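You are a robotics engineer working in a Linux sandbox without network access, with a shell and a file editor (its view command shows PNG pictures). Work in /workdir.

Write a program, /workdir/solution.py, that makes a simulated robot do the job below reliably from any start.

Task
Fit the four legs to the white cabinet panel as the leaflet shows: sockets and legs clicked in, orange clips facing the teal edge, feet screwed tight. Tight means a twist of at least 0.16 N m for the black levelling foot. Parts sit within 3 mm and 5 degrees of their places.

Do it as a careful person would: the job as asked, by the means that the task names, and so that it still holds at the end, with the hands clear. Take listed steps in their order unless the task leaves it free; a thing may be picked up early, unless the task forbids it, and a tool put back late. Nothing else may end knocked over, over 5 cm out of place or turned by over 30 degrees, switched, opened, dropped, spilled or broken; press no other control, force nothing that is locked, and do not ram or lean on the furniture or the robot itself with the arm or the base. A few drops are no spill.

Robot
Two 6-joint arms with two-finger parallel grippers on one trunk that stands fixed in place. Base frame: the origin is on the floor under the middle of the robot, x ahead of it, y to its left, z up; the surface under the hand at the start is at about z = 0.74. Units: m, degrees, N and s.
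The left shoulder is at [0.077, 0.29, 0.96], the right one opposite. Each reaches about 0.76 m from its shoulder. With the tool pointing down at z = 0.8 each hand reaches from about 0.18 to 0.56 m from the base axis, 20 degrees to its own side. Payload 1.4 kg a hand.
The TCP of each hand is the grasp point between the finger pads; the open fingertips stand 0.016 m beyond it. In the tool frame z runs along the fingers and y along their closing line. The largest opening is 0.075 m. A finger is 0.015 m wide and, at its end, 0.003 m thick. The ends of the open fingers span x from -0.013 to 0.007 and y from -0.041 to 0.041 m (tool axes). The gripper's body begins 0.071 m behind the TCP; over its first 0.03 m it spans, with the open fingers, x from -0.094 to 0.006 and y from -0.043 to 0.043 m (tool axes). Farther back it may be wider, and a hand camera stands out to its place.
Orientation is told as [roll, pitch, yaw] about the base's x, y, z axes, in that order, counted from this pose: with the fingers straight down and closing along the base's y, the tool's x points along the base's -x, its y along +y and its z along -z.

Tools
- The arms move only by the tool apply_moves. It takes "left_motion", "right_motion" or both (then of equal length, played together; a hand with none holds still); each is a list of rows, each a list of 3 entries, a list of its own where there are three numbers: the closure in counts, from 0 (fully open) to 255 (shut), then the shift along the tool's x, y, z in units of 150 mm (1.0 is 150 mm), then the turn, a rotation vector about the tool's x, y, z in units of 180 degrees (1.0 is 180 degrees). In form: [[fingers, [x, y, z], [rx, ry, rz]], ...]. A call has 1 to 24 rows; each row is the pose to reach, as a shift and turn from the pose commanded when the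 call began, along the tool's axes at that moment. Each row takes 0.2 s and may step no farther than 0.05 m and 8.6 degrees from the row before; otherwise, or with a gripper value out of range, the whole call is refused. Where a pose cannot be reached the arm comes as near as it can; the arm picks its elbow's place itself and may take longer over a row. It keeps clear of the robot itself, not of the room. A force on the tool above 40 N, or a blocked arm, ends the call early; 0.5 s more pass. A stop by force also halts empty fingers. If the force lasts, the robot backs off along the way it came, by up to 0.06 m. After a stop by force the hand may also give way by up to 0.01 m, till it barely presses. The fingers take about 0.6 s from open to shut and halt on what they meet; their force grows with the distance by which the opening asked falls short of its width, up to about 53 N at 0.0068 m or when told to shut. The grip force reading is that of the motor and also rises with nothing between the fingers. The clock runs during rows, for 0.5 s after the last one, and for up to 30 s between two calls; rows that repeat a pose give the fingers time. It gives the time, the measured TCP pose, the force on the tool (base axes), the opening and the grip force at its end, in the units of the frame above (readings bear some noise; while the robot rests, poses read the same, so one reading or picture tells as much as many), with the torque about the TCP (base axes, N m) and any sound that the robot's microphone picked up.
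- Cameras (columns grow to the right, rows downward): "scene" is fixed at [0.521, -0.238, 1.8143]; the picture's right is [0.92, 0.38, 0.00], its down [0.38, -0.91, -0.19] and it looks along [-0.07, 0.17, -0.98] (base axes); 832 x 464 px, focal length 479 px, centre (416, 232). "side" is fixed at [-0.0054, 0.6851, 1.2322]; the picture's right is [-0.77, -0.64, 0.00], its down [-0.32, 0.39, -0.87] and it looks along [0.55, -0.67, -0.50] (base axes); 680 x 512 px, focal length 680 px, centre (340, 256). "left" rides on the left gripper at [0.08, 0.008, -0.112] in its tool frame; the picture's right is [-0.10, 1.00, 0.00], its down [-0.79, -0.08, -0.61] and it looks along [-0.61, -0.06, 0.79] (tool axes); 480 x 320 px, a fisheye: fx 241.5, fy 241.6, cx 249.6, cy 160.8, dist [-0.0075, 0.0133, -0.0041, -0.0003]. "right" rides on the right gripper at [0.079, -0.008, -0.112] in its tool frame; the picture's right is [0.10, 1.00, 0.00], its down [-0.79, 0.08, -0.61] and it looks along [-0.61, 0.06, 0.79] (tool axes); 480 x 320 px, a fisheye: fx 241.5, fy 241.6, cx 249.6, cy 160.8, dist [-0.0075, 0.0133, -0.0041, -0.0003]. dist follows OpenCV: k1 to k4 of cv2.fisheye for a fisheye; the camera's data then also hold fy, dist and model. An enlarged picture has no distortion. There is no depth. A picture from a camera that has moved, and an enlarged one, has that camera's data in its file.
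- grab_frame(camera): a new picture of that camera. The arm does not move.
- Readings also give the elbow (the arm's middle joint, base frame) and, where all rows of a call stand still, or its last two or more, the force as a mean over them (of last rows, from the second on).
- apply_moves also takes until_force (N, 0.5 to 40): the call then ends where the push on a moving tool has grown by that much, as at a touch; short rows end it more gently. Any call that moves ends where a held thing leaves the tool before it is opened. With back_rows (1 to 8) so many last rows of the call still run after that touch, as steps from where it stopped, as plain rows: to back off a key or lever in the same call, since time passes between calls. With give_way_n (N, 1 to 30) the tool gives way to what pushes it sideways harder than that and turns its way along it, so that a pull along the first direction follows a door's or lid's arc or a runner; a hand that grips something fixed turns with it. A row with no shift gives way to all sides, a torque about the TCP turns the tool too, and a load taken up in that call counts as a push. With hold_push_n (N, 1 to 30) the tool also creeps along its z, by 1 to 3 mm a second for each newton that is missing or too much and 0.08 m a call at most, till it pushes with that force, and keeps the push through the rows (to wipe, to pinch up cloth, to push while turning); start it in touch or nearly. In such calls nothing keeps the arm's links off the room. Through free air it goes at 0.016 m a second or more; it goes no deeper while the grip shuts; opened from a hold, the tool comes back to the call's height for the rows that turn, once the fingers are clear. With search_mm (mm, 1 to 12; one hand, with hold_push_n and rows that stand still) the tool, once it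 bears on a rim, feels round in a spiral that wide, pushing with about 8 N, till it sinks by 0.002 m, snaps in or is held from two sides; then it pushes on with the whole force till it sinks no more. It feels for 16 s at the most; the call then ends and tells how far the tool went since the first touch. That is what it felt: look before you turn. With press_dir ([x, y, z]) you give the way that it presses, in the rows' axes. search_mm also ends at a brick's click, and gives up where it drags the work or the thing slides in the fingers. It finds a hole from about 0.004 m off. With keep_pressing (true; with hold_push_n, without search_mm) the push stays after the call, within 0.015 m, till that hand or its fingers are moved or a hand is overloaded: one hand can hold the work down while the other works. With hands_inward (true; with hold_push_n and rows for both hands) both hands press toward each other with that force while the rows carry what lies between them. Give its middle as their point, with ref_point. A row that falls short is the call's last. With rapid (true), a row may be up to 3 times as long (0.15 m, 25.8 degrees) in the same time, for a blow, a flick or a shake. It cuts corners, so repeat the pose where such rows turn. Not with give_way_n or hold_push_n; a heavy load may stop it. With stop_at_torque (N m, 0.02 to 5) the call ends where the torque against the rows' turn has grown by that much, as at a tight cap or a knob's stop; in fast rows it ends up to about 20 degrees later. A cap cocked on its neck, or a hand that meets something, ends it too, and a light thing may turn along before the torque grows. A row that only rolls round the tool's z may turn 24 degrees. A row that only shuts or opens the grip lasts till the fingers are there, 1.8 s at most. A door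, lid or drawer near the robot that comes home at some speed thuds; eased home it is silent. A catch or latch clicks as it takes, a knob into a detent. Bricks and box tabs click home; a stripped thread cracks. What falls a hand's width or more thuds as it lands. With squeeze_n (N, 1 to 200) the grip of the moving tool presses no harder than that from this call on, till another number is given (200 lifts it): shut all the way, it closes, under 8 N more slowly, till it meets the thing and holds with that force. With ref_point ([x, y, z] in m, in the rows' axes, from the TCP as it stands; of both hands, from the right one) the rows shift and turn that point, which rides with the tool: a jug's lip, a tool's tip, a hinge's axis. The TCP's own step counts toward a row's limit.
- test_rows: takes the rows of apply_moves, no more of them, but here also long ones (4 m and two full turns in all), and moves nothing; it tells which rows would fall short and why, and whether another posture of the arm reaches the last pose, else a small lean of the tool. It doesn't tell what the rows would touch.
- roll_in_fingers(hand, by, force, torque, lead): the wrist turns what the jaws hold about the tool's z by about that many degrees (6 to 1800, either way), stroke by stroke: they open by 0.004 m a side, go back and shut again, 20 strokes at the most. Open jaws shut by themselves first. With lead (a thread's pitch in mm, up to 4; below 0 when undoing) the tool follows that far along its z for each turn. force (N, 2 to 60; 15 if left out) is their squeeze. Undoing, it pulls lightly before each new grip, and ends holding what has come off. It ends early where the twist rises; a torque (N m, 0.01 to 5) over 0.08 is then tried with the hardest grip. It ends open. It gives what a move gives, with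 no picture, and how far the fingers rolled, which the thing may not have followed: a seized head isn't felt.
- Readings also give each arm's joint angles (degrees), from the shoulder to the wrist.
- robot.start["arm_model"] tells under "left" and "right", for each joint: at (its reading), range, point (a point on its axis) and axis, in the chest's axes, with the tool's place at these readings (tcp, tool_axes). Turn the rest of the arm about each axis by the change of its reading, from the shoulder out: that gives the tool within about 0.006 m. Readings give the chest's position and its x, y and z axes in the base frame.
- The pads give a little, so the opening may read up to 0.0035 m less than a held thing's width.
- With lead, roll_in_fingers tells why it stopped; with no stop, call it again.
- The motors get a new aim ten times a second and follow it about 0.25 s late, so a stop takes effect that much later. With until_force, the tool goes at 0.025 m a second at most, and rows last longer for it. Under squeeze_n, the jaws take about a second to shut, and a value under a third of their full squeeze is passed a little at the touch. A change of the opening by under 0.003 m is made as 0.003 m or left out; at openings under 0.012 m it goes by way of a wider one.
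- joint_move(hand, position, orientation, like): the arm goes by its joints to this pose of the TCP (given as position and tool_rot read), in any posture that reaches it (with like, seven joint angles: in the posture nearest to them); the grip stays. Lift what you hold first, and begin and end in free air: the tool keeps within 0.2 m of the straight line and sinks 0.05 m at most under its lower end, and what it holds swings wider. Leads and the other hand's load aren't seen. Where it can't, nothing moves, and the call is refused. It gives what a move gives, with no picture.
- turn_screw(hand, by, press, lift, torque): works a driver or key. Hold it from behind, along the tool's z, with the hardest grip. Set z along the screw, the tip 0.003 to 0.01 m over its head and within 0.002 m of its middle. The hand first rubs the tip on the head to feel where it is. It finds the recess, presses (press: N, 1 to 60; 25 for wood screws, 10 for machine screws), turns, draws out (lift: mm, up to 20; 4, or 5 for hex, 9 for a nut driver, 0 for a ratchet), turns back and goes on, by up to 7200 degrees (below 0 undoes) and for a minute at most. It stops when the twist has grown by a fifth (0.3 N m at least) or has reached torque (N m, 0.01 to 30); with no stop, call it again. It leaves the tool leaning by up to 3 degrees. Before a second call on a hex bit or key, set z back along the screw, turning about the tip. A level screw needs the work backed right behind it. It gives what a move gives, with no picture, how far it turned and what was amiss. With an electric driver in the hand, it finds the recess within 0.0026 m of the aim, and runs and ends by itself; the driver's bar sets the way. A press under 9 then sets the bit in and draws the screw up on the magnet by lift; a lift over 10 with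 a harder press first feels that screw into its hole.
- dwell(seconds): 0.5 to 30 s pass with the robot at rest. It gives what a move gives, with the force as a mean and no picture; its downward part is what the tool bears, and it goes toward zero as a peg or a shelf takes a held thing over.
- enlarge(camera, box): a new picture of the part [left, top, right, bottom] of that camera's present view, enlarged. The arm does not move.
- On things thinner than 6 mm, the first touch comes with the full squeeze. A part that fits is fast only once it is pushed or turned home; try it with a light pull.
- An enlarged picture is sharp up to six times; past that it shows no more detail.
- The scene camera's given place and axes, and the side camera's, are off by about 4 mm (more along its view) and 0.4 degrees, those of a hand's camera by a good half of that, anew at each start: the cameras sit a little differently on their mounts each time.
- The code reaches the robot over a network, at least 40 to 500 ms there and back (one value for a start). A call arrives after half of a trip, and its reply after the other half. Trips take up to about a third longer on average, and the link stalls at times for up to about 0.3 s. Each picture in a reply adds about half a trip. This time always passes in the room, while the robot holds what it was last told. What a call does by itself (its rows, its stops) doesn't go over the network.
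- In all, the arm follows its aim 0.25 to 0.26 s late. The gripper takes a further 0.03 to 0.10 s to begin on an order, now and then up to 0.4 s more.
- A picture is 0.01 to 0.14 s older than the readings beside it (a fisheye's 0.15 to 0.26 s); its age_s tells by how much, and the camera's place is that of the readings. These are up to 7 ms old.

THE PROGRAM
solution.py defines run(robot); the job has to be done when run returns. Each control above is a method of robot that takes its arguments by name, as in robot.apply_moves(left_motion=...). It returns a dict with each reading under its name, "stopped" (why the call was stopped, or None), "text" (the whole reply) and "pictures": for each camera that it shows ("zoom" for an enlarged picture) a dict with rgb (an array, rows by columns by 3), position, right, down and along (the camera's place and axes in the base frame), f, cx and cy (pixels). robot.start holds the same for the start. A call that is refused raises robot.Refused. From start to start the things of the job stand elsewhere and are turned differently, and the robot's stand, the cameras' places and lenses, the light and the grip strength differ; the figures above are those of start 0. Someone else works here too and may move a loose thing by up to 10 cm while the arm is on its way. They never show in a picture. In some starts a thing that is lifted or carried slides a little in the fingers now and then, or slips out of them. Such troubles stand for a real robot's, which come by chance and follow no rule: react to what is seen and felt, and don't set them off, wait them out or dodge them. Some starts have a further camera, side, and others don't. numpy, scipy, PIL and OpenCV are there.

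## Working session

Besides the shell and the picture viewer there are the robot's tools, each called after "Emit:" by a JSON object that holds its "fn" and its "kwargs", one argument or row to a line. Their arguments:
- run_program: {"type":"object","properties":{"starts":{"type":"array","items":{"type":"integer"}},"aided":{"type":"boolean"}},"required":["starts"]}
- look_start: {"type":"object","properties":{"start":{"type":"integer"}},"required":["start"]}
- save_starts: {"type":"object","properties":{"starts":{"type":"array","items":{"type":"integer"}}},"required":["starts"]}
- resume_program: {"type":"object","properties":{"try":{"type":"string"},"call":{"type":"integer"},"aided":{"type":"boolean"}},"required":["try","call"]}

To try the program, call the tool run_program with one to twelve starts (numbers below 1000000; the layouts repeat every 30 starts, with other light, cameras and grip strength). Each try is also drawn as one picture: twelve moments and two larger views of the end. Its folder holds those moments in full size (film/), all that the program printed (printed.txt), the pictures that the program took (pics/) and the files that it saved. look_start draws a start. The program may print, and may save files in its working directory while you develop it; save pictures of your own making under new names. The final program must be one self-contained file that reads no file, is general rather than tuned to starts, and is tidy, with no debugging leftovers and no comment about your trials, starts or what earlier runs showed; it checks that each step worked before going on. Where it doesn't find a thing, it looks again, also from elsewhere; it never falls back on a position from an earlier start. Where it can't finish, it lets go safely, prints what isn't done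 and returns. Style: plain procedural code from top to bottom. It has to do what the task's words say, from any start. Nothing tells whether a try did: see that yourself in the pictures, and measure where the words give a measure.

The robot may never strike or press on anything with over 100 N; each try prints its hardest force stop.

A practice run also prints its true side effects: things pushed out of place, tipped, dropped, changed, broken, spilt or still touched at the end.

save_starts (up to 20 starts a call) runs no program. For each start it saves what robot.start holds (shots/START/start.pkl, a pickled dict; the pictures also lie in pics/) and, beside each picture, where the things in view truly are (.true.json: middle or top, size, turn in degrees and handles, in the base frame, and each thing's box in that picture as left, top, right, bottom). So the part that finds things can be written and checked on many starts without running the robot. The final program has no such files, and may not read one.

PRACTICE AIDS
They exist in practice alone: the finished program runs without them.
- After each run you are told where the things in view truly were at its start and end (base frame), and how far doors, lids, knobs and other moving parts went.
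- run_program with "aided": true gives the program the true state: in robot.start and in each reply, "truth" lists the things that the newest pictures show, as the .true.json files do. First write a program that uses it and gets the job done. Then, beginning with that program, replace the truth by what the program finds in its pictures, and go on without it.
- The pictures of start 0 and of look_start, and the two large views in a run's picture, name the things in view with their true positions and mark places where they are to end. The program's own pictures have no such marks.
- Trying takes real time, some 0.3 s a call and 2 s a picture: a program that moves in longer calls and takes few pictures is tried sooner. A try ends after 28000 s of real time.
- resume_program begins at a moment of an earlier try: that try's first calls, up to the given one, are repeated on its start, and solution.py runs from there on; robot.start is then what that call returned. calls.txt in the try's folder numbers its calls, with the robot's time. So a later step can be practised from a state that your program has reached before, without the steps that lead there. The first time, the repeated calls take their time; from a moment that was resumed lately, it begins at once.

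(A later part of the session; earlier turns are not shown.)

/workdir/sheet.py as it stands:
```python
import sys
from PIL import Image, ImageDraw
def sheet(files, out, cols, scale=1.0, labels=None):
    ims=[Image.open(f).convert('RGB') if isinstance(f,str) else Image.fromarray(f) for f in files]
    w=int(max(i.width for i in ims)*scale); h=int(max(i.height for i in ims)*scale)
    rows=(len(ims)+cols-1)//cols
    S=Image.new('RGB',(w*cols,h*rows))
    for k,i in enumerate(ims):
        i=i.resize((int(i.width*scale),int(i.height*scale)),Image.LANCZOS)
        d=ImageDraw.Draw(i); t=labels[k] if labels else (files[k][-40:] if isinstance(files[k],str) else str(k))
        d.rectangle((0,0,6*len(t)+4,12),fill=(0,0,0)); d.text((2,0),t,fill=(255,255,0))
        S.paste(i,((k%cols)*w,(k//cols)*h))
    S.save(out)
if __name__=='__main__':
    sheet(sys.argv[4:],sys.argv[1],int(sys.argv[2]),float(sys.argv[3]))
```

Emit:
{"fn": "run_program", "kwargs": {
  "starts": [340,341,342,343,344,345,346,347,348,349,350,351]
}}

```text
start 340: the program ran to its end; ended at 1981 s after 1047 calls; force stops 0; side effects: none; picture: runs/089_start340/film.png
truly, at the start (base frame, m): white cabinet panel middle [0.395, -0.039, 0.749], turned -89.0 degrees; orange plinth clip middle [0.532, 0.298, 0.748], turned 8.0 degrees; orange plinth clip middle [0.531, -0.272, 0.748], turned -136.0 degrees; black leg socket middle [0.39, 0.187, 0.764], turned -90.0 degrees; grey cabinet leg middle [0.269, 0.167, 0.756], turned 94.0 degrees; black levelling foot middle [0.454, 0.287, 0.757], turned 173.0 degrees; black leg socket middle [0.345, -0.242, 0.764], turned -94.0 degrees; grey cabinet leg middle [0.394, -0.32, 0.756], turned -81.0 degrees; black levelling foot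 middle [0.186, -0.18, 0.757], turned 26.0 degrees; black leg socket middle [0.558, 0.216, 0.76], turned 83.0 degrees; grey cabinet leg middle [0.343, 0.348, 0.756], turned -121.0 degrees; black levelling foot middle [0.289, 0.244, 0.757], turned -4.0 degrees; black leg socket middle [0.435, -0.248, 0.764], turned -94.0 degrees; grey cabinet leg middle [0.694, -0.267, 0.756], turned 58.0 degrees; black levelling foot middle [0.245, -0.281, 0.757], turned -102.0 degrees; socket rack middle [0.39, -0.245, 0.748], turned -94.0 degrees
truly, at the end (base frame, m): white cabinet panel middle [0.394, -0.04, 0.749], turned -89.0 degrees; orange plinth clip middle [0.311, 0.065, 0.794], turned -90.0 degrees; orange plinth clip middle [0.314, -0.145, 0.794], turned -90.0 degrees; black leg socket middle [0.47, 0.066, 0.766], turned -84.0 degrees; grey cabinet leg middle [0.47, 0.066, 0.813], turned 130.0 degrees; black levelling foot middle [0.47, 0.066, 0.859], turned -98.0 degrees; black leg socket middle [0.323, -0.146, 0.766], turned -48.0 degrees; grey cabinet leg middle [0.32, 0.064, 0.813], turned -49.0 degrees; black levelling foot middle [0.323, -0.146, 0.859], turned -24.0 degrees; black leg socket middle [0.32, 0.064, 0.766], turned 49.0 degrees; grey cabinet leg middle [0.473, -0.144, 0.813], turned 120.0 degrees; black levelling foot middle [0.32, 0.064, 0.859], turned -138.0 degrees; black leg socket middle [0.473, -0.144, 0.766], turned 137.0 degrees; grey cabinet leg middle [0.323, -0.146, 0.813], turned -39.0 degrees; black levelling foot middle [0.473, -0.144, 0.859], turned 109.0 degrees; shelf pin box middle [0.274, -0.668, 0.903], turned -86.0 degrees
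Setback: the leg is not where it was.
Setback: the leg is not where it was.
Setback: the leg is not where it was.
All done.

start 341: the program ran to its end; ended at 2112 s after 1106 calls; force stops 0; side effects: none; picture: runs/089_start341/film.png
truly, at the start (base frame, m): white cabinet panel middle [0.452, -0.03, 0.749], turned -90.0 degrees; orange plinth clip middle [0.58, 0.308, 0.748], turned -58.0 degrees; orange plinth clip middle [0.607, -0.302, 0.748], turned 159.0 degrees; black leg socket middle [0.44, 0.187, 0.764], turned -90.0 degrees; grey cabinet leg middle [0.467, 0.285, 0.756], turned 163.0 degrees; black levelling foot middle [0.288, 0.302, 0.757], turned 66.0 degrees; black leg socket middle [0.278, -0.204, 0.76], turned -26.0 degrees; grey cabinet leg middle [0.246, -0.313, 0.756], turned -55.0 degrees; black levelling foot middle [0.287, -0.057, 0.757], turned 91.0 degrees; black leg socket middle [0.53, 0.187, 0.764], turned -90.0 degrees; grey cabinet leg middle [0.283, 0.179, 0.756], turned 147.0 degrees; black levelling foot middle [0.668, 0.281, 0.757], turned 167.0 degrees; black leg socket middle [0.564, -0.383, 0.76], turned -81.0 degrees; grey cabinet leg middle [0.456, -0.389, 0.756], turned -126.0 degrees; black levelling foot middle [0.388, -0.348, 0.757], turned -87.0 degrees; socket rack middle [0.485, -0.247, 0.748], turned -90.0 degrees
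truly, at the end (base frame, m): white cabinet panel middle [0.451, -0.032, 0.749], turned -91.0 degrees; orange plinth clip middle [0.372, 0.075, 0.794], turned -90.0 degrees; orange plinth clip middle [0.368, -0.135, 0.794], turned -91.0 degrees; black leg socket middle [0.381, 0.075, 0.766], turned -131.0 degrees; grey cabinet leg middle [0.531, 0.072, 0.813], turned -142.0 degrees; black levelling foot middle [0.381, 0.075, 0.859], turned 22.0 degrees; black leg socket middle [0.527, -0.138, 0.766], turned 112.0 degrees; grey cabinet leg middle [0.377, -0.135, 0.813], turned -86.0 degrees; black levelling foot middle [0.531, 0.072, 0.859], turned 119.0 degrees; black leg socket middle [0.531, 0.072, 0.766], turned -36.0 degrees; grey cabinet leg middle [0.381, 0.075, 0.813], turned 1.0 degrees; black levelling foot middle [0.377, -0.135, 0.859], turned 109.0 degrees; black leg socket middle [0.377, -0.135, 0.766], turned -22.0 degrees; grey cabinet leg middle [0.527, -0.138, 0.813], turned 141.0 degrees; black levelling foot middle [0.527, -0.138, 0.859], turned -35.0 degrees; shelf pin box middle [0.324, -0.668, 0.903], turned -86.0 degrees
Setback: the left arm stopped: stopped in row 5 (left hand): the held thing left the tool; the commanded pose is now the measured one.
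All done.

start 342: the program ran to its end; ended at 2166 s after 1103 calls; force stops 0; side effects: none; picture: runs/089_start342/film.png
truly, at the start (base frame, m): white cabinet panel middle [0.418, -0.039, 0.749], turned -92.0 degrees; orange plinth clip middle [0.598, 0.305, 0.748], turned -138.0 degrees; orange plinth clip middle [0.486, -0.326, 0.748], turned -111.0 degrees; black leg socket middle [0.469, 0.2, 0.764], turned -85.0 degrees; grey cabinet leg middle [0.422, 0.325, 0.756], turned 55.0 degrees; black levelling foot middle [0.314, 0.177, 0.757], turned 168.0 degrees; black leg socket middle [0.659, -0.261, 0.76], turned -93.0 degrees; grey cabinet leg middle [0.516, -0.398, 0.756], turned 75.0 degrees; black levelling foot middle [0.35, -0.286, 0.757], turned -171.0 degrees; black leg socket middle [0.616, 0.209, 0.76], turned 85.0 degrees; grey cabinet leg middle [0.389, 0.196, 0.756], turned -154.0 degrees; black levelling foot middle [0.318, 0.306, 0.757], turned 4.0 degrees; black leg socket middle [0.53, -0.247, 0.764], turned -90.0 degrees; grey cabinet leg middle [0.283, -0.4, 0.756], turned 112.0 degrees; black levelling foot middle [0.377, -0.381, 0.757], turned 177.0 degrees; socket rack middle [0.485, -0.247, 0.748], turned -90.0 degrees
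truly, at the end (base frame, m): white cabinet panel middle [0.417, -0.041, 0.749], turned -93.0 degrees; orange plinth clip middle [0.33, -0.141, 0.794], turned -93.0 degrees; orange plinth clip middle [0.341, 0.067, 0.794], turned -93.0 degrees; black leg socket middle [0.5, 0.06, 0.766], turned -42.0 degrees; grey cabinet leg middle [0.489, -0.15, 0.813], turned 137.0 degrees; black levelling foot middle [0.5, 0.06, 0.859], turned -170.0 degrees; black leg socket middle [0.35, 0.067, 0.766], turned 44.0 degrees; grey cabinet leg middle [0.35, 0.067, 0.813], turned 82.0 degrees; black levelling foot middle [0.489, -0.15, 0.859], turned 76.0 degrees; black leg socket middle [0.34, -0.142, 0.766], turned -31.0 degrees; grey cabinet leg middle [0.5, 0.06, 0.813], turned 88.0 degrees; black levelling foot middle [0.35, 0.067, 0.859], turned -143.0 degrees; black leg socket middle [0.489, -0.15, 0.766], turned 33.0 degrees; grey cabinet leg middle [0.34, -0.142, 0.813], turned -110.0 degrees; black levelling foot middle [0.34, -0.142, 0.859], turned -71.0 degrees; shelf pin box middle [0.324, -0.668, 0.903], turned -86.0 degrees
Setback: the right arm stopped: stopped in row 6 (right hand): the held thing left the tool; the commanded pose is now the measured one.
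All done.

start 343: the program ran to its end; ended at 2165 s after 1092 calls; force stops 0; side effects: none; picture: runs/089_start343/film.png
truly, at the start (base frame, m): white cabinet panel middle [0.535, -0.139, 0.749], turned -95.0 degrees; orange plinth clip middle [0.709, 0.235, 0.748], turned 122.0 degrees; orange plinth clip middle [0.361, -0.449, 0.748], turned -60.0 degrees; black leg socket middle [0.561, 0.208, 0.76], turned 56.0 degrees; grey cabinet leg middle [0.313, 0.137, 0.756], turned -112.0 degrees; black levelling foot middle [0.295, 0.011, 0.757], turned -55.0 degrees; black leg socket middle [0.332, -0.199, 0.76], turned 51.0 degrees; grey cabinet leg middle [0.496, -0.446, 0.756], turned -21.0 degrees; black levelling foot middle [0.401, -0.348, 0.757], turned -102.0 degrees; black leg socket middle [0.668, 0.142, 0.76], turned 66.0 degrees; grey cabinet leg middle [0.408, 0.109, 0.756], turned 145.0 degrees; black levelling foot middle [0.372, 0.228, 0.757], turned 14.0 degrees; black leg socket middle [0.58, -0.347, 0.764], turned -90.0 degrees; grey cabinet leg middle [0.712, -0.46, 0.756], turned -133.0 degrees; black levelling foot middle [0.319, -0.31, 0.757], turned -80.0 degrees; socket rack middle [0.535, -0.347, 0.748], turned -90.0 degrees
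truly, at the end (base frame, m): white cabinet panel middle [0.533, -0.138, 0.749], turned -95.0 degrees; orange plinth clip middle [0.444, -0.235, 0.794], turned -98.0 degrees; orange plinth clip middle [0.461, -0.027, 0.794], turned -95.0 degrees; black leg socket middle [0.47, -0.028, 0.766], turned 141.0 degrees; grey cabinet leg middle [0.47, -0.028, 0.813], turned 140.0 degrees; black levelling foot middle [0.619, -0.04, 0.859], turned -129.0 degrees; black leg socket middle [0.602, -0.249, 0.766], turned -24.0 degrees; grey cabinet leg middle [0.602, -0.249, 0.813], turned 118.0 degrees; black levelling foot middle [0.602, -0.249, 0.859], turned -32.0 degrees; black leg socket middle [0.452, -0.237, 0.766], turned 46.0 degrees; grey cabinet leg middle [0.619, -0.04, 0.813], turned 115.0 degrees; black levelling foot middle [0.452, -0.237, 0.859], turned -83.0 degrees; black leg socket middle [0.619, -0.04, 0.766], turned 41.0 degrees; grey cabinet leg middle [0.452, -0.237, 0.813], turned 109.0 degrees; black levelling foot middle [0.47, -0.028, 0.859], turned 171.0 degrees; bar handle middle [0.451, -0.617, 0.894], turned -91.0 degrees
All done.

start 344: the program ran to its end; ended at 2548 s after 1268 calls; force stops 0; side effects: none; picture: runs/089_start344/film.png
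truly, at the start (base frame, m): white cabinet panel middle [0.474, 0.056, 0.749], turned 1.0 degrees; orange plinth clip middle [0.759, 0.355, 0.748], turned -58.0 degrees; orange plinth clip middle [0.687, -0.269, 0.748], turned 11.0 degrees; black leg socket middle [0.577, 0.316, 0.76], turned -75.0 degrees; grey cabinet leg middle [0.46, 0.4, 0.756], turned -79.0 degrees; black levelling foot middle [0.386, 0.251, 0.757], turned 93.0 degrees; black leg socket middle [0.314, -0.218, 0.76], turned 110.0 degrees; grey cabinet leg middle [0.334, -0.116, 0.756], turned -58.0 degrees; black levelling foot middle [0.396, -0.226, 0.757], turned 90.0 degrees; black leg socket middle [0.487, 0.315, 0.76], turned -90.0 degrees; grey cabinet leg middle [0.304, 0.344, 0.756], turned 47.0 degrees; black levelling foot middle [0.373, 0.338, 0.757], turned -82.0 degrees; black leg socket middle [0.477, -0.118, 0.76], turned 72.0 degrees; grey cabinet leg middle [0.591, -0.298, 0.756], turned -126.0 degrees; black levelling foot middle [0.324, -0.317, 0.757], turned -168.0 degrees; socket rack middle [0.535, -0.197, 0.748], turned -90.0 degrees
truly, at the end (base frame, m): white cabinet panel middle [0.472, 0.059, 0.749], turned 0.0 degrees; orange plinth clip middle [0.577, -0.022, 0.794], turned 0.0 degrees; orange plinth clip middle [0.367, -0.022, 0.794], turned 1.0 degrees; black leg socket middle [0.577, 0.137, 0.766], turned -40.0 degrees; grey cabinet leg middle [0.577, 0.137, 0.813], turned 128.0 degrees; black levelling foot middle [0.577, 0.137, 0.859], turned 28.0 degrees; black leg socket middle [0.367, -0.013, 0.766], turned 86.0 degrees; grey cabinet leg middle [0.577, -0.013, 0.813], turned 164.0 degrees; black levelling foot middle [0.577, -0.013, 0.859], turned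 114.0 degrees; black leg socket middle [0.367, 0.137, 0.766], turned 21.0 degrees; grey cabinet leg middle [0.367, -0.013, 0.813], turned -139.0 degrees; black levelling foot middle [0.367, 0.137, 0.859], turned 177.0 degrees; black leg socket middle [0.577, -0.013, 0.766], turned 166.0 degrees; grey cabinet leg middle [0.367, 0.137, 0.813], turned -124.0 degrees; black levelling foot middle [0.367, -0.013, 0.859], turned -37.0 degrees; shelf pin box middle [0.374, -0.618, 0.903], turned -86.0 degrees
All done.

start 345: the program ran to its end; ended at 2325 s after 1095 calls; force stops 0; side effects: none; picture: runs/089_start345/film.png
truly, at the start (base frame, m): white cabinet panel middle [0.452, -0.03, 0.749], turned -90.0 degrees; orange plinth clip middle [0.467, 0.332, 0.748], turned 79.0 degrees; orange plinth clip middle [0.587, -0.327, 0.748], turned -135.0 degrees; black leg socket middle [0.464, 0.249, 0.76], turned 75.0 degrees; grey cabinet leg middle [0.262, 0.089, 0.756], turned -60.0 degrees; black levelling foot middle [0.283, 0.192, 0.757], turned 143.0 degrees; black leg socket middle [0.438, -0.228, 0.764], turned -91.0 degrees; grey cabinet leg middle [0.503, -0.328, 0.756], turned -177.0 degrees; black levelling foot middle [0.273, -0.082, 0.757], turned -96.0 degrees; black leg socket middle [0.681, 0.278, 0.76], turned 27.0 degrees; grey cabinet leg middle [0.577, 0.217, 0.756], turned -8.0 degrees; black levelling foot middle [0.326, 0.286, 0.757], turned -3.0 degrees; black leg socket middle [0.396, -0.365, 0.76], turned -57.0 degrees; grey cabinet leg middle [0.364, -0.255, 0.756], turned 1.0 degrees; black levelling foot middle [0.293, -0.24, 0.757], turned -115.0 degrees; socket rack middle [0.483, -0.229, 0.748], turned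 -91.0 degrees
truly, at the end (base frame, m): white cabinet panel middle [0.449, -0.027, 0.749], turned -93.0 degrees; orange plinth clip middle [0.363, -0.128, 0.794], turned -92.0 degrees; orange plinth clip middle [0.374, 0.082, 0.794], turned -92.0 degrees; black leg socket middle [0.533, 0.074, 0.766], turned 98.0 degrees; grey cabinet leg middle [0.371, -0.127, 0.813], turned -73.0 degrees; black levelling foot middle [0.533, 0.074, 0.859], turned -120.0 degrees; black leg socket middle [0.521, -0.136, 0.766], turned -24.0 degrees; grey cabinet leg middle [0.383, 0.082, 0.813], turned -127.0 degrees; black levelling foot middle [0.383, 0.082, 0.859], turned -69.0 degrees; black leg socket middle [0.371, -0.127, 0.766], turned 29.0 degrees; grey cabinet leg middle [0.521, -0.136, 0.813], turned -22.0 degrees; black levelling foot middle [0.371, -0.127, 0.859], turned -121.0 degrees; black leg socket middle [0.383, 0.082, 0.766], turned 65.0 degrees; grey cabinet leg middle [0.533, 0.074, 0.813], turned -149.0 degrees; black levelling foot middle [0.521, -0.136, 0.859], turned 44.0 degrees; shelf pin box middle [0.324, -0.668, 0.903], turned -86.0 degrees
All done.

start 346: the program ran to its end; ended at 2354 s after 1175 calls; force stops 0; side effects: none; picture: runs/089_start346/film.png
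truly, at the start (base frame, m): white cabinet panel middle [0.517, 0.071, 0.749], turned -93.0 degrees; orange plinth clip middle [0.728, 0.347, 0.748], turned 55.0 degrees; orange plinth clip middle [0.7, -0.196, 0.748], turned -103.0 degrees; black leg socket middle [0.425, 0.291, 0.76], turned -99.0 degrees; grey cabinet leg middle [0.338, 0.227, 0.756], turned -168.0 degrees; black levelling foot middle [0.322, 0.342, 0.757], turned -127.0 degrees; black leg socket middle [0.49, -0.147, 0.764], turned -90.0 degrees; grey cabinet leg middle [0.488, -0.3, 0.756], turned -90.0 degrees; black levelling foot middle [0.337, -0.143, 0.757], turned 120.0 degrees; black leg socket middle [0.56, 0.401, 0.76], turned -11.0 degrees; grey cabinet leg middle [0.458, 0.465, 0.756], turned 107.0 degrees; black levelling foot middle [0.424, 0.372, 0.757], turned -15.0 degrees; black leg socket middle [0.657, -0.275, 0.76], turned 3.0 degrees; grey cabinet leg middle [0.468, -0.24, 0.756], turned -92.0 degrees; black levelling foot middle [0.359, -0.237, 0.757], turned -133.0 degrees; shelf pin box middle [0.374, -0.568, 0.903], turned -86.0 degrees
truly, at the end (base frame, m): white cabinet panel middle [0.51, 0.071, 0.749], turned -94.0 degrees; orange plinth clip middle [0.436, 0.181, 0.794], turned -94.0 degrees; orange plinth clip middle [0.423, -0.029, 0.794], turned -93.0 degrees; black leg socket middle [0.595, 0.17, 0.766], turned -116.0 degrees; grey cabinet leg middle [0.581, -0.039, 0.813], turned -154.0 degrees; black levelling foot middle [0.445, 0.18, 0.859], turned -55.0 degrees; black leg socket middle [0.581, -0.039, 0.766], turned -25.0 degrees; grey cabinet leg middle [0.445, 0.18, 0.813], turned -171.0 degrees; black levelling foot middle [0.581, -0.039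, 0.859], turned 68.0 degrees; black leg socket middle [0.432, -0.029, 0.766], turned 91.0 degrees; grey cabinet leg middle [0.595, 0.17, 0.813], turned 168.0 degrees; black levelling foot middle [0.595, 0.17, 0.859], turned -8.0 degrees; black leg socket middle [0.445, 0.18, 0.766], turned 124.0 degrees; grey cabinet leg middle [0.432, -0.029, 0.813], turned 139.0 degrees; black levelling foot middle [0.432, -0.029, 0.859], turned -109.0 degrees; shelf pin box middle [0.374, -0.568, 0.903], turned -86.0 degrees
All done.

start 347: the program ran to its end; ended at 2620 s after 1195 calls; force stops 0; side effects: none; picture: runs/089_start347/film.png
truly, at the start (base frame, m): white cabinet panel middle [0.459, 0.054, 0.749], turned -180.0 degrees; orange plinth clip middle [0.552, 0.267, 0.748], turned -66.0 degrees; orange plinth clip middle [0.625, -0.355, 0.748], turned -90.0 degrees; black leg socket middle [0.372, 0.231, 0.764], turned -87.0 degrees; grey cabinet leg middle [0.259, 0.342, 0.756], turned -84.0 degrees; black levelling foot middle [0.285, 0.251, 0.757], turned 90.0 degrees; black leg socket middle [0.406, -0.23, 0.764], turned -78.0 degrees; grey cabinet leg middle [0.614, -0.282, 0.756], turned -119.0 degrees; black levelling foot middle [0.28, -0.141, 0.757], turned 5.0 degrees; black leg socket middle [0.649, 0.277, 0.76], turned -162.0 degrees; grey cabinet leg middle [0.332, 0.397, 0.756], turned -114.0 degrees; black levelling foot middle [0.342, 0.325, 0.757], turned -90.0 degrees; black leg socket middle [0.487, -0.121, 0.76], turned -13.0 degrees; grey cabinet leg middle [0.456, -0.35, 0.756], turned -130.0 degrees; black levelling foot middle [0.312, -0.247, 0.757], turned 150.0 degrees; bar handle middle [0.401, -0.467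, 0.894], turned -91.0 degrees
truly, at the end (base frame, m): white cabinet panel middle [0.461, 0.059, 0.749], turned 180.0 degrees; orange plinth clip middle [0.565, 0.14, 0.794], turned -179.0 degrees; orange plinth clip middle [0.356, 0.139, 0.794], turned -180.0 degrees; black leg socket middle [0.566, 0.131, 0.766], turned -171.0 degrees; grey cabinet leg middle [0.356, 0.131, 0.813], turned 15.0 degrees; black levelling foot middle [0.356, 0.131, 0.859], turned -71.0 degrees; black leg socket middle [0.356, -0.019, 0.766], turned 8.0 degrees; grey cabinet leg middle [0.566, -0.019, 0.813], turned -85.0 degrees; black levelling foot middle [0.566, -0.019, 0.859], turned -77.0 degrees; black leg socket middle [0.356, 0.131, 0.766], turned 122.0 degrees; grey cabinet leg middle [0.566, 0.131, 0.813], turned 133.0 degrees; black levelling foot middle [0.566, 0.131, 0.859], turned -45.0 degrees; black leg socket middle [0.566, -0.019, 0.766], turned 102.0 degrees; grey cabinet leg middle [0.356, -0.019, 0.813], turned -45.0 degrees; black levelling foot middle [0.356, -0.019, 0.859], turned 63.0 degrees; shelf pin box middle [0.324, -0.618, 0.903], turned -86.0 degrees
Setback: the left arm stopped: stopped in row 5 (left hand): the held thing left the tool; the commanded pose is now the measured one.
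All done.

start 348: the program ran to its end; ended at 2426 s after 1185 calls; force stops 0; side effects: none; picture: runs/089_start348/film.png
truly, at the start (base frame, m): white cabinet panel middle [0.502, 0.07, 0.749], turned -90.0 degrees; orange plinth clip middle [0.736, 0.304, 0.748], turned -101.0 degrees; orange plinth clip middle [0.567, -0.26, 0.748], turned -160.0 degrees; black leg socket middle [0.327, 0.121, 0.76], turned -68.0 degrees; grey cabinet leg middle [0.537, 0.377, 0.756], turned 25.0 degrees; black levelling foot middle [0.404, 0.29, 0.757], turned -105.0 degrees; black leg socket middle [0.488, -0.242, 0.76], turned -5.0 degrees; grey cabinet leg middle [0.34, -0.021, 0.756], turned 149.0 degrees; black levelling foot middle [0.373, -0.138, 0.757], turned -69.0 degrees; black leg socket middle [0.58, 0.287, 0.764], turned -90.0 degrees; grey cabinet leg middle [0.655, 0.287, 0.756], turned -33.0 degrees; black levelling foot middle [0.336, 0.395, 0.757], turned 152.0 degrees; black leg socket middle [0.672, -0.246, 0.76], turned 54.0 degrees; grey cabinet leg middle [0.309, -0.265, 0.756], turned -46.0 degrees; black levelling foot middle [0.398, -0.23, 0.757], turned -88.0 degrees; socket rack middle [0.535, -0.147, 0.748], turned -90.0 degrees
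truly, at the end (base frame, m): white cabinet panel middle [0.495, 0.072, 0.749], turned -91.0 degrees; orange plinth clip middle [0.416, 0.179, 0.794], turned -91.0 degrees; orange plinth clip middle [0.413, -0.031, 0.794], turned -91.0 degrees; black leg socket middle [0.421, -0.031, 0.766], turned -104.0 degrees; grey cabinet leg middle [0.576, 0.176, 0.813], turned 98.0 degrees; black levelling foot middle [0.576, 0.176, 0.859], turned -156.0 degrees; black leg socket middle [0.571, -0.034, 0.766], turned 42.0 degrees; grey cabinet leg middle [0.571, -0.034, 0.813], turned 124.0 degrees; black levelling foot middle [0.571, -0.034, 0.859], turned -76.0 degrees; black leg socket middle [0.576, 0.176, 0.766], turned -92.0 degrees; grey cabinet leg middle [0.426, 0.179, 0.813], turned -157.0 degrees; black levelling foot middle [0.426, 0.179, 0.859], turned 163.0 degrees; black leg socket middle [0.426, 0.179, 0.766], turned 153.0 degrees; grey cabinet leg middle [0.421, -0.031, 0.813], turned 170.0 degrees; black levelling foot middle [0.421, -0.031, 0.859], turned -44.0 degrees; shelf pin box middle [0.374, -0.568, 0.903], turned -86.0 degrees
All done.

start 349: the program ran to its end; ended at 2651 s after 1154 calls; force stops 0; side effects: none; picture: runs/089_start349/film.png
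truly, at the start (base frame, m): white cabinet panel middle [0.392, -0.043, 0.749], turned -93.0 degrees; orange plinth clip middle [0.388, 0.301, 0.748], turned 1.0 degrees; orange plinth clip middle [0.488, -0.38, 0.748], turned -110.0 degrees; black leg socket middle [0.278, 0.317, 0.76], turned -91.0 degrees; grey cabinet leg middle [0.184, 0.263, 0.756], turned 143.0 degrees; black levelling foot middle [0.274, 0.195, 0.757], turned -35.0 degrees; black leg socket middle [0.66, -0.267, 0.76], turned 157.0 degrees; grey cabinet leg middle [0.565, -0.116, 0.756], turned 180.0 degrees; black levelling foot middle [0.241, -0.307, 0.757], turned -87.0 degrees; black leg socket middle [0.468, 0.173, 0.764], turned -87.0 degrees; grey cabinet leg middle [0.559, 0.215, 0.756], turned 76.0 degrees; black levelling foot middle [0.525, 0.331, 0.757], turned 130.0 degrees; black leg socket middle [0.448, -0.26, 0.764], turned -87.0 degrees; grey cabinet leg middle [0.21, -0.132, 0.756], turned 174.0 degrees; black levelling foot middle [0.36, -0.364, 0.757], turned -172.0 degrees; socket rack middle [0.423, 0.171, 0.748], turned -87.0 degrees
truly, at the end (base frame, m): white cabinet panel middle [0.391, -0.045, 0.749], turned -95.0 degrees; orange plinth clip middle [0.319, 0.066, 0.794], turned -95.0 degrees; orange plinth clip middle [0.301, -0.142, 0.794], turned -96.0 degrees; black leg socket middle [0.328, 0.066, 0.766], turned 135.0 degrees; grey cabinet leg middle [0.31, -0.144, 0.813], turned -36.0 degrees; black levelling foot middle [0.477, 0.053, 0.859], turned -155.0 degrees; black leg socket middle [0.31, -0.144, 0.766], turned -102.0 degrees; grey cabinet leg middle [0.477, 0.053, 0.813], turned -63.0 degrees; black levelling foot middle [0.31, -0.144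, 0.859], turned 119.0 degrees; black leg socket middle [0.477, 0.053, 0.766], turned -87.0 degrees; grey cabinet leg middle [0.46, -0.156, 0.813], turned 118.0 degrees; black levelling foot middle [0.328, 0.066, 0.859], turned -24.0 degrees; black leg socket middle [0.46, -0.156, 0.766], turned -87.0 degrees; grey cabinet leg middle [0.328, 0.066, 0.813], turned -92.0 degrees; black levelling foot middle [0.46, -0.156, 0.859], turned 89.0 degrees; shelf pin box middle [0.274, -0.668, 0.903], turned -86.0 degrees
Setback: the leg is not where it was.
Setback: the left arm stopped: stopped in row 8 (left hand): the held thing left the tool; the commanded pose is now the measured one.
Setback: the left arm stopped: stopped in row 5 (left hand): the held thing left the tool; the commanded pose is now the measured one.
All done.

start 350: the program ran to its end; ended at 2137 s after 1074 calls; force stops 0; side effects: none; picture: runs/089_start350/film.png
truly, at the start (base frame, m): white cabinet panel middle [0.462, 0.03, 0.749], turned -91.0 degrees; orange plinth clip middle [0.67, 0.338, 0.748], turned -129.0 degrees; orange plinth clip middle [0.575, -0.326, 0.748], turned 45.0 degrees; black leg socket middle [0.274, 0.253, 0.76], turned 154.0 degrees; grey cabinet leg middle [0.481, 0.382, 0.756], turned -170.0 degrees; black levelling foot middle [0.282, -0.085, 0.757], turned 56.0 degrees; black leg socket middle [0.689, -0.245, 0.76], turned 6.0 degrees; grey cabinet leg middle [0.295, -0.206, 0.756], turned -69.0 degrees; black levelling foot middle [0.417, -0.316, 0.757], turned 6.0 degrees; black leg socket middle [0.575, 0.351, 0.76], turned 85.0 degrees; grey cabinet leg middle [0.407, 0.344, 0.756], turned -168.0 degrees; black levelling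 foot middle [0.29, 0.356, 0.757], turned 69.0 degrees; black leg socket middle [0.602, -0.197, 0.76], turned -176.0 degrees; grey cabinet leg middle [0.491, -0.289, 0.79], turned -85.0 degrees; black levelling foot middle [0.316, -0.309, 0.757], turned -133.0 degrees; bar handle middle [0.401, -0.467, 0.894], turned -91.0 degrees
truly, at the end (base frame, m): white cabinet panel middle [0.46, 0.03, 0.749], turned -92.0 degrees; orange plinth clip middle [0.375, -0.071, 0.794], turned -92.0 degrees; orange plinth clip middle [0.383, 0.137, 0.794], turned -92.0 degrees; black leg socket middle [0.534, -0.078, 0.766], turned 171.0 degrees; grey cabinet leg middle [0.542, 0.132, 0.813], turned 81.0 degrees; black levelling foot middle [0.534, -0.078, 0.859], turned 43.0 degrees; black leg socket middle [0.384, -0.072, 0.766], turned 97.0 degrees; grey cabinet leg middle [0.392, 0.138, 0.813], turned 66.0 degrees; black levelling foot middle [0.384, -0.072, 0.859], turned 139.0 degrees; black leg socket middle [0.542, 0.132, 0.766], turned -153.0 degrees; grey cabinet leg middle [0.384, -0.072, 0.813], turned 153.0 degrees; black levelling foot middle [0.542, 0.132, 0.859], turned -93.0 degrees; black leg socket middle [0.392, 0.138, 0.766], turned 163.0 degrees; grey cabinet leg middle [0.534, -0.078, 0.813], turned -25.0 degrees; black levelling foot middle [0.392, 0.138, 0.859], turned -16.0 degrees; shelf pin box middle [0.324, -0.618, 0.903], turned -86.0 degrees
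All done.

start 351: the program ran to its end; ended at 2233 s after 1063 calls; force stops 0; side effects: none; picture: runs/089_start351/film.png
truly, at the start (base frame, m): white cabinet panel middle [0.422, -0.025, 0.749], turned 0.0 degrees; orange plinth clip middle [0.57, 0.284, 0.748], turned 109.0 degrees; orange plinth clip middle [0.585, -0.209, 0.748], turned -178.0 degrees; black leg socket middle [0.387, 0.25, 0.76], turned -49.0 degrees; grey cabinet leg middle [0.407, 0.326, 0.756], turned -86.0 degrees; black levelling foot middle [0.276, 0.165, 0.757], turned 87.0 degrees; black leg socket middle [0.393, -0.239, 0.764], turned -83.0 degrees; grey cabinet leg middle [0.203, -0.38, 0.756], turned -137.0 degrees; black levelling foot middle [0.252, -0.202, 0.757], turned -161.0 degrees; black leg socket middle [0.467, 0.172, 0.764], turned -103.0 degrees; grey cabinet leg middle [0.257, 0.347, 0.756], turned -60.0 degrees; black levelling foot middle [0.279, 0.263, 0.757], turned -61.0 degrees; black leg socket middle [0.732, -0.301, 0.76], turned -20.0 degrees; grey cabinet leg middle [0.442, -0.362, 0.756], turned 59.0 degrees; black levelling foot middle [0.247, -0.293, 0.757], turned -122.0 degrees; socket rack middle [0.438, -0.233, 0.748], turned -83.0 degrees
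truly, at the end (base frame, m): white cabinet panel middle [0.418, -0.015, 0.749], turned -3.0 degrees; orange plinth clip middle [0.518, -0.102, 0.794], turned -4.0 degrees; orange plinth clip middle [0.309, -0.09, 0.794], turned -3.0 degrees; black leg socket middle [0.318, 0.069, 0.766], turned 173.0 degrees; grey cabinet leg middle [0.309, -0.081, 0.813], turned 56.0 degrees; black levelling foot middle [0.527, 0.057, 0.859], turned 109.0 degrees; black leg socket middle [0.519, -0.093, 0.766], turned -50.0 degrees; grey cabinet leg middle [0.527, 0.057, 0.813], turned -174.0 degrees; black levelling foot middle [0.519, -0.093, 0.859], turned 170.0 degrees; black leg socket middle [0.527, 0.057, 0.766], turned -107.0 degrees; grey cabinet leg middle [0.318, 0.069, 0.813], turned 62.0 degrees; black levelling foot middle [0.318, 0.069, 0.859], turned -62.0 degrees; black leg socket middle [0.309, -0.081, 0.766], turned 62.0 degrees; grey cabinet leg middle [0.519, -0.093, 0.813], turned 132.0 degrees; black levelling foot middle [0.309, -0.081, 0.859], turned -80.0 degrees; shelf pin box middle [0.274, -0.668, 0.903], turned -86.0 degrees
All done.
```

```bash
cd /workdir && cmp solution.py runs/089_start351/solution.py && cmp solution.py solution_089.py && echo same && grep -n "^import\|^from" solution.py; grep -nE "DEV|pickle|[^_]open\(|truth|\b(start|run) [0-9]+" solution.py | head; grep -n "print(" solution.py; python - <<'EOF'
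import glob
from sheet import sheet
from PIL import Image
import numpy as np
ims=[];lab=[]
for n in range(340,352):
    i=Image.open('runs/089_start%d/film.png'%n).convert('RGB'); w,h=i.size
    f=sorted(glob.glob('runs/089_start%d/film/*.png'%n))[-1]
    j=Image.open(f).convert('RGB'); j.thumbnail((640,400)); ims.append(np.array(j)); lab.append(str(n))
sheet(ims,'o.png',3,1.0,lab)
EOF
```

```text
same
5:import cv2
6:import numpy as np
7:from scipy.optimize import least_squares
8:from scipy.spatial.transform import Rotation
2181:            print(f"Setback: {trouble}.")
2227:        print("Nothing is done: the work could not be seen well enough.")
2236:    print("Not done: " + ", ".join(undone) if undone else "All done.")
```

View /workdir/o.png

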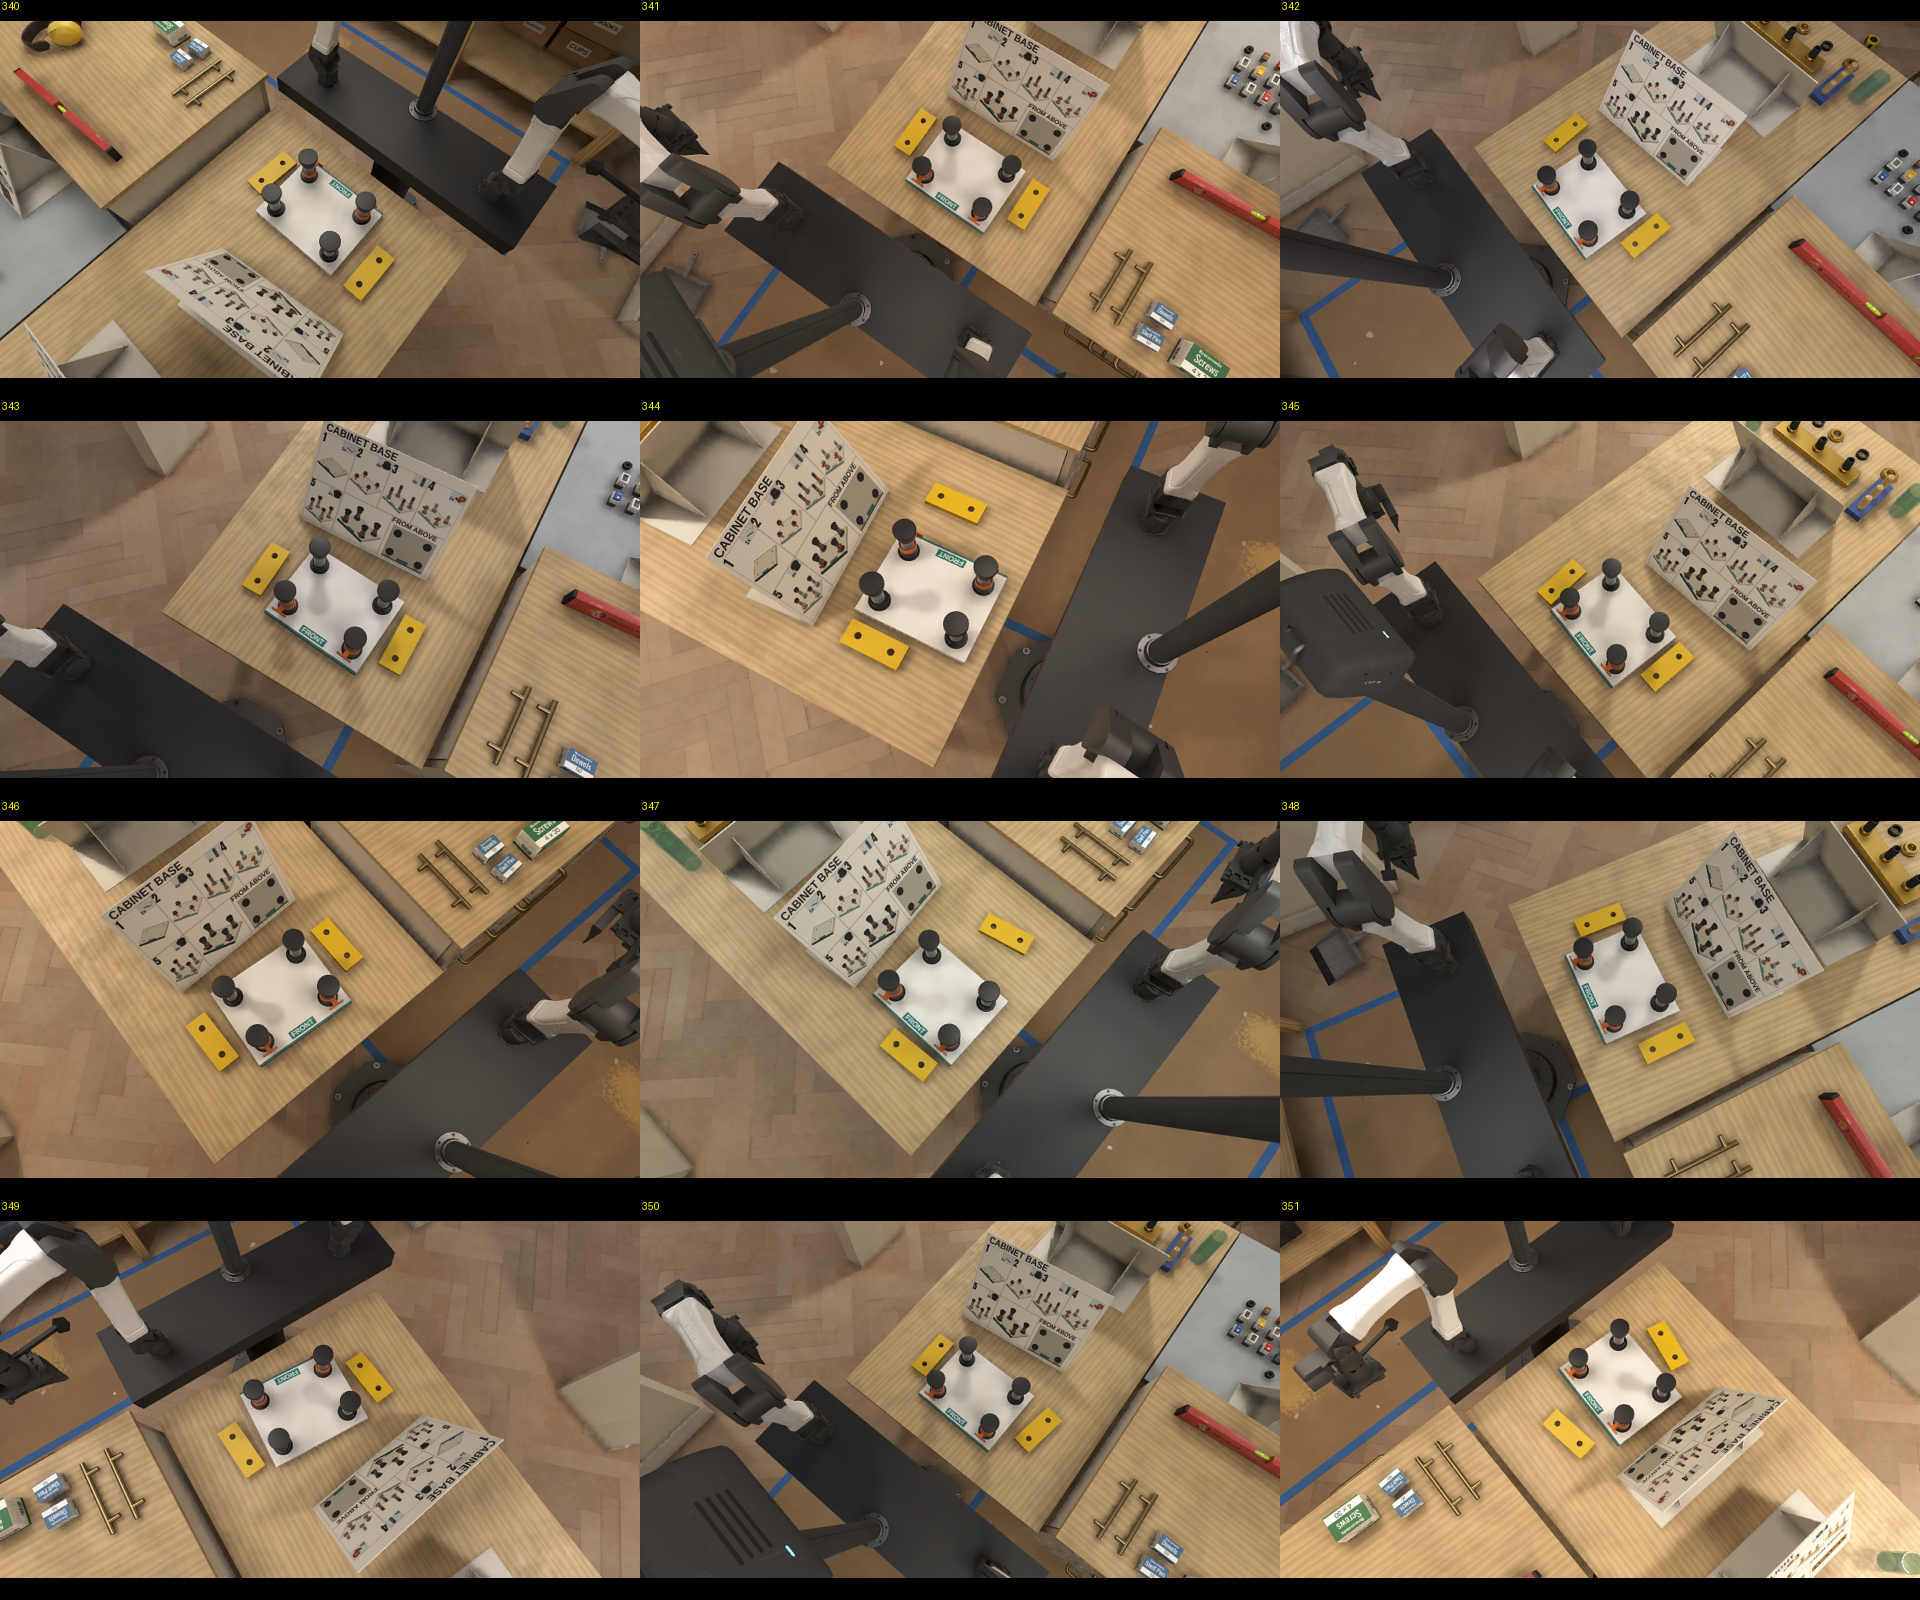

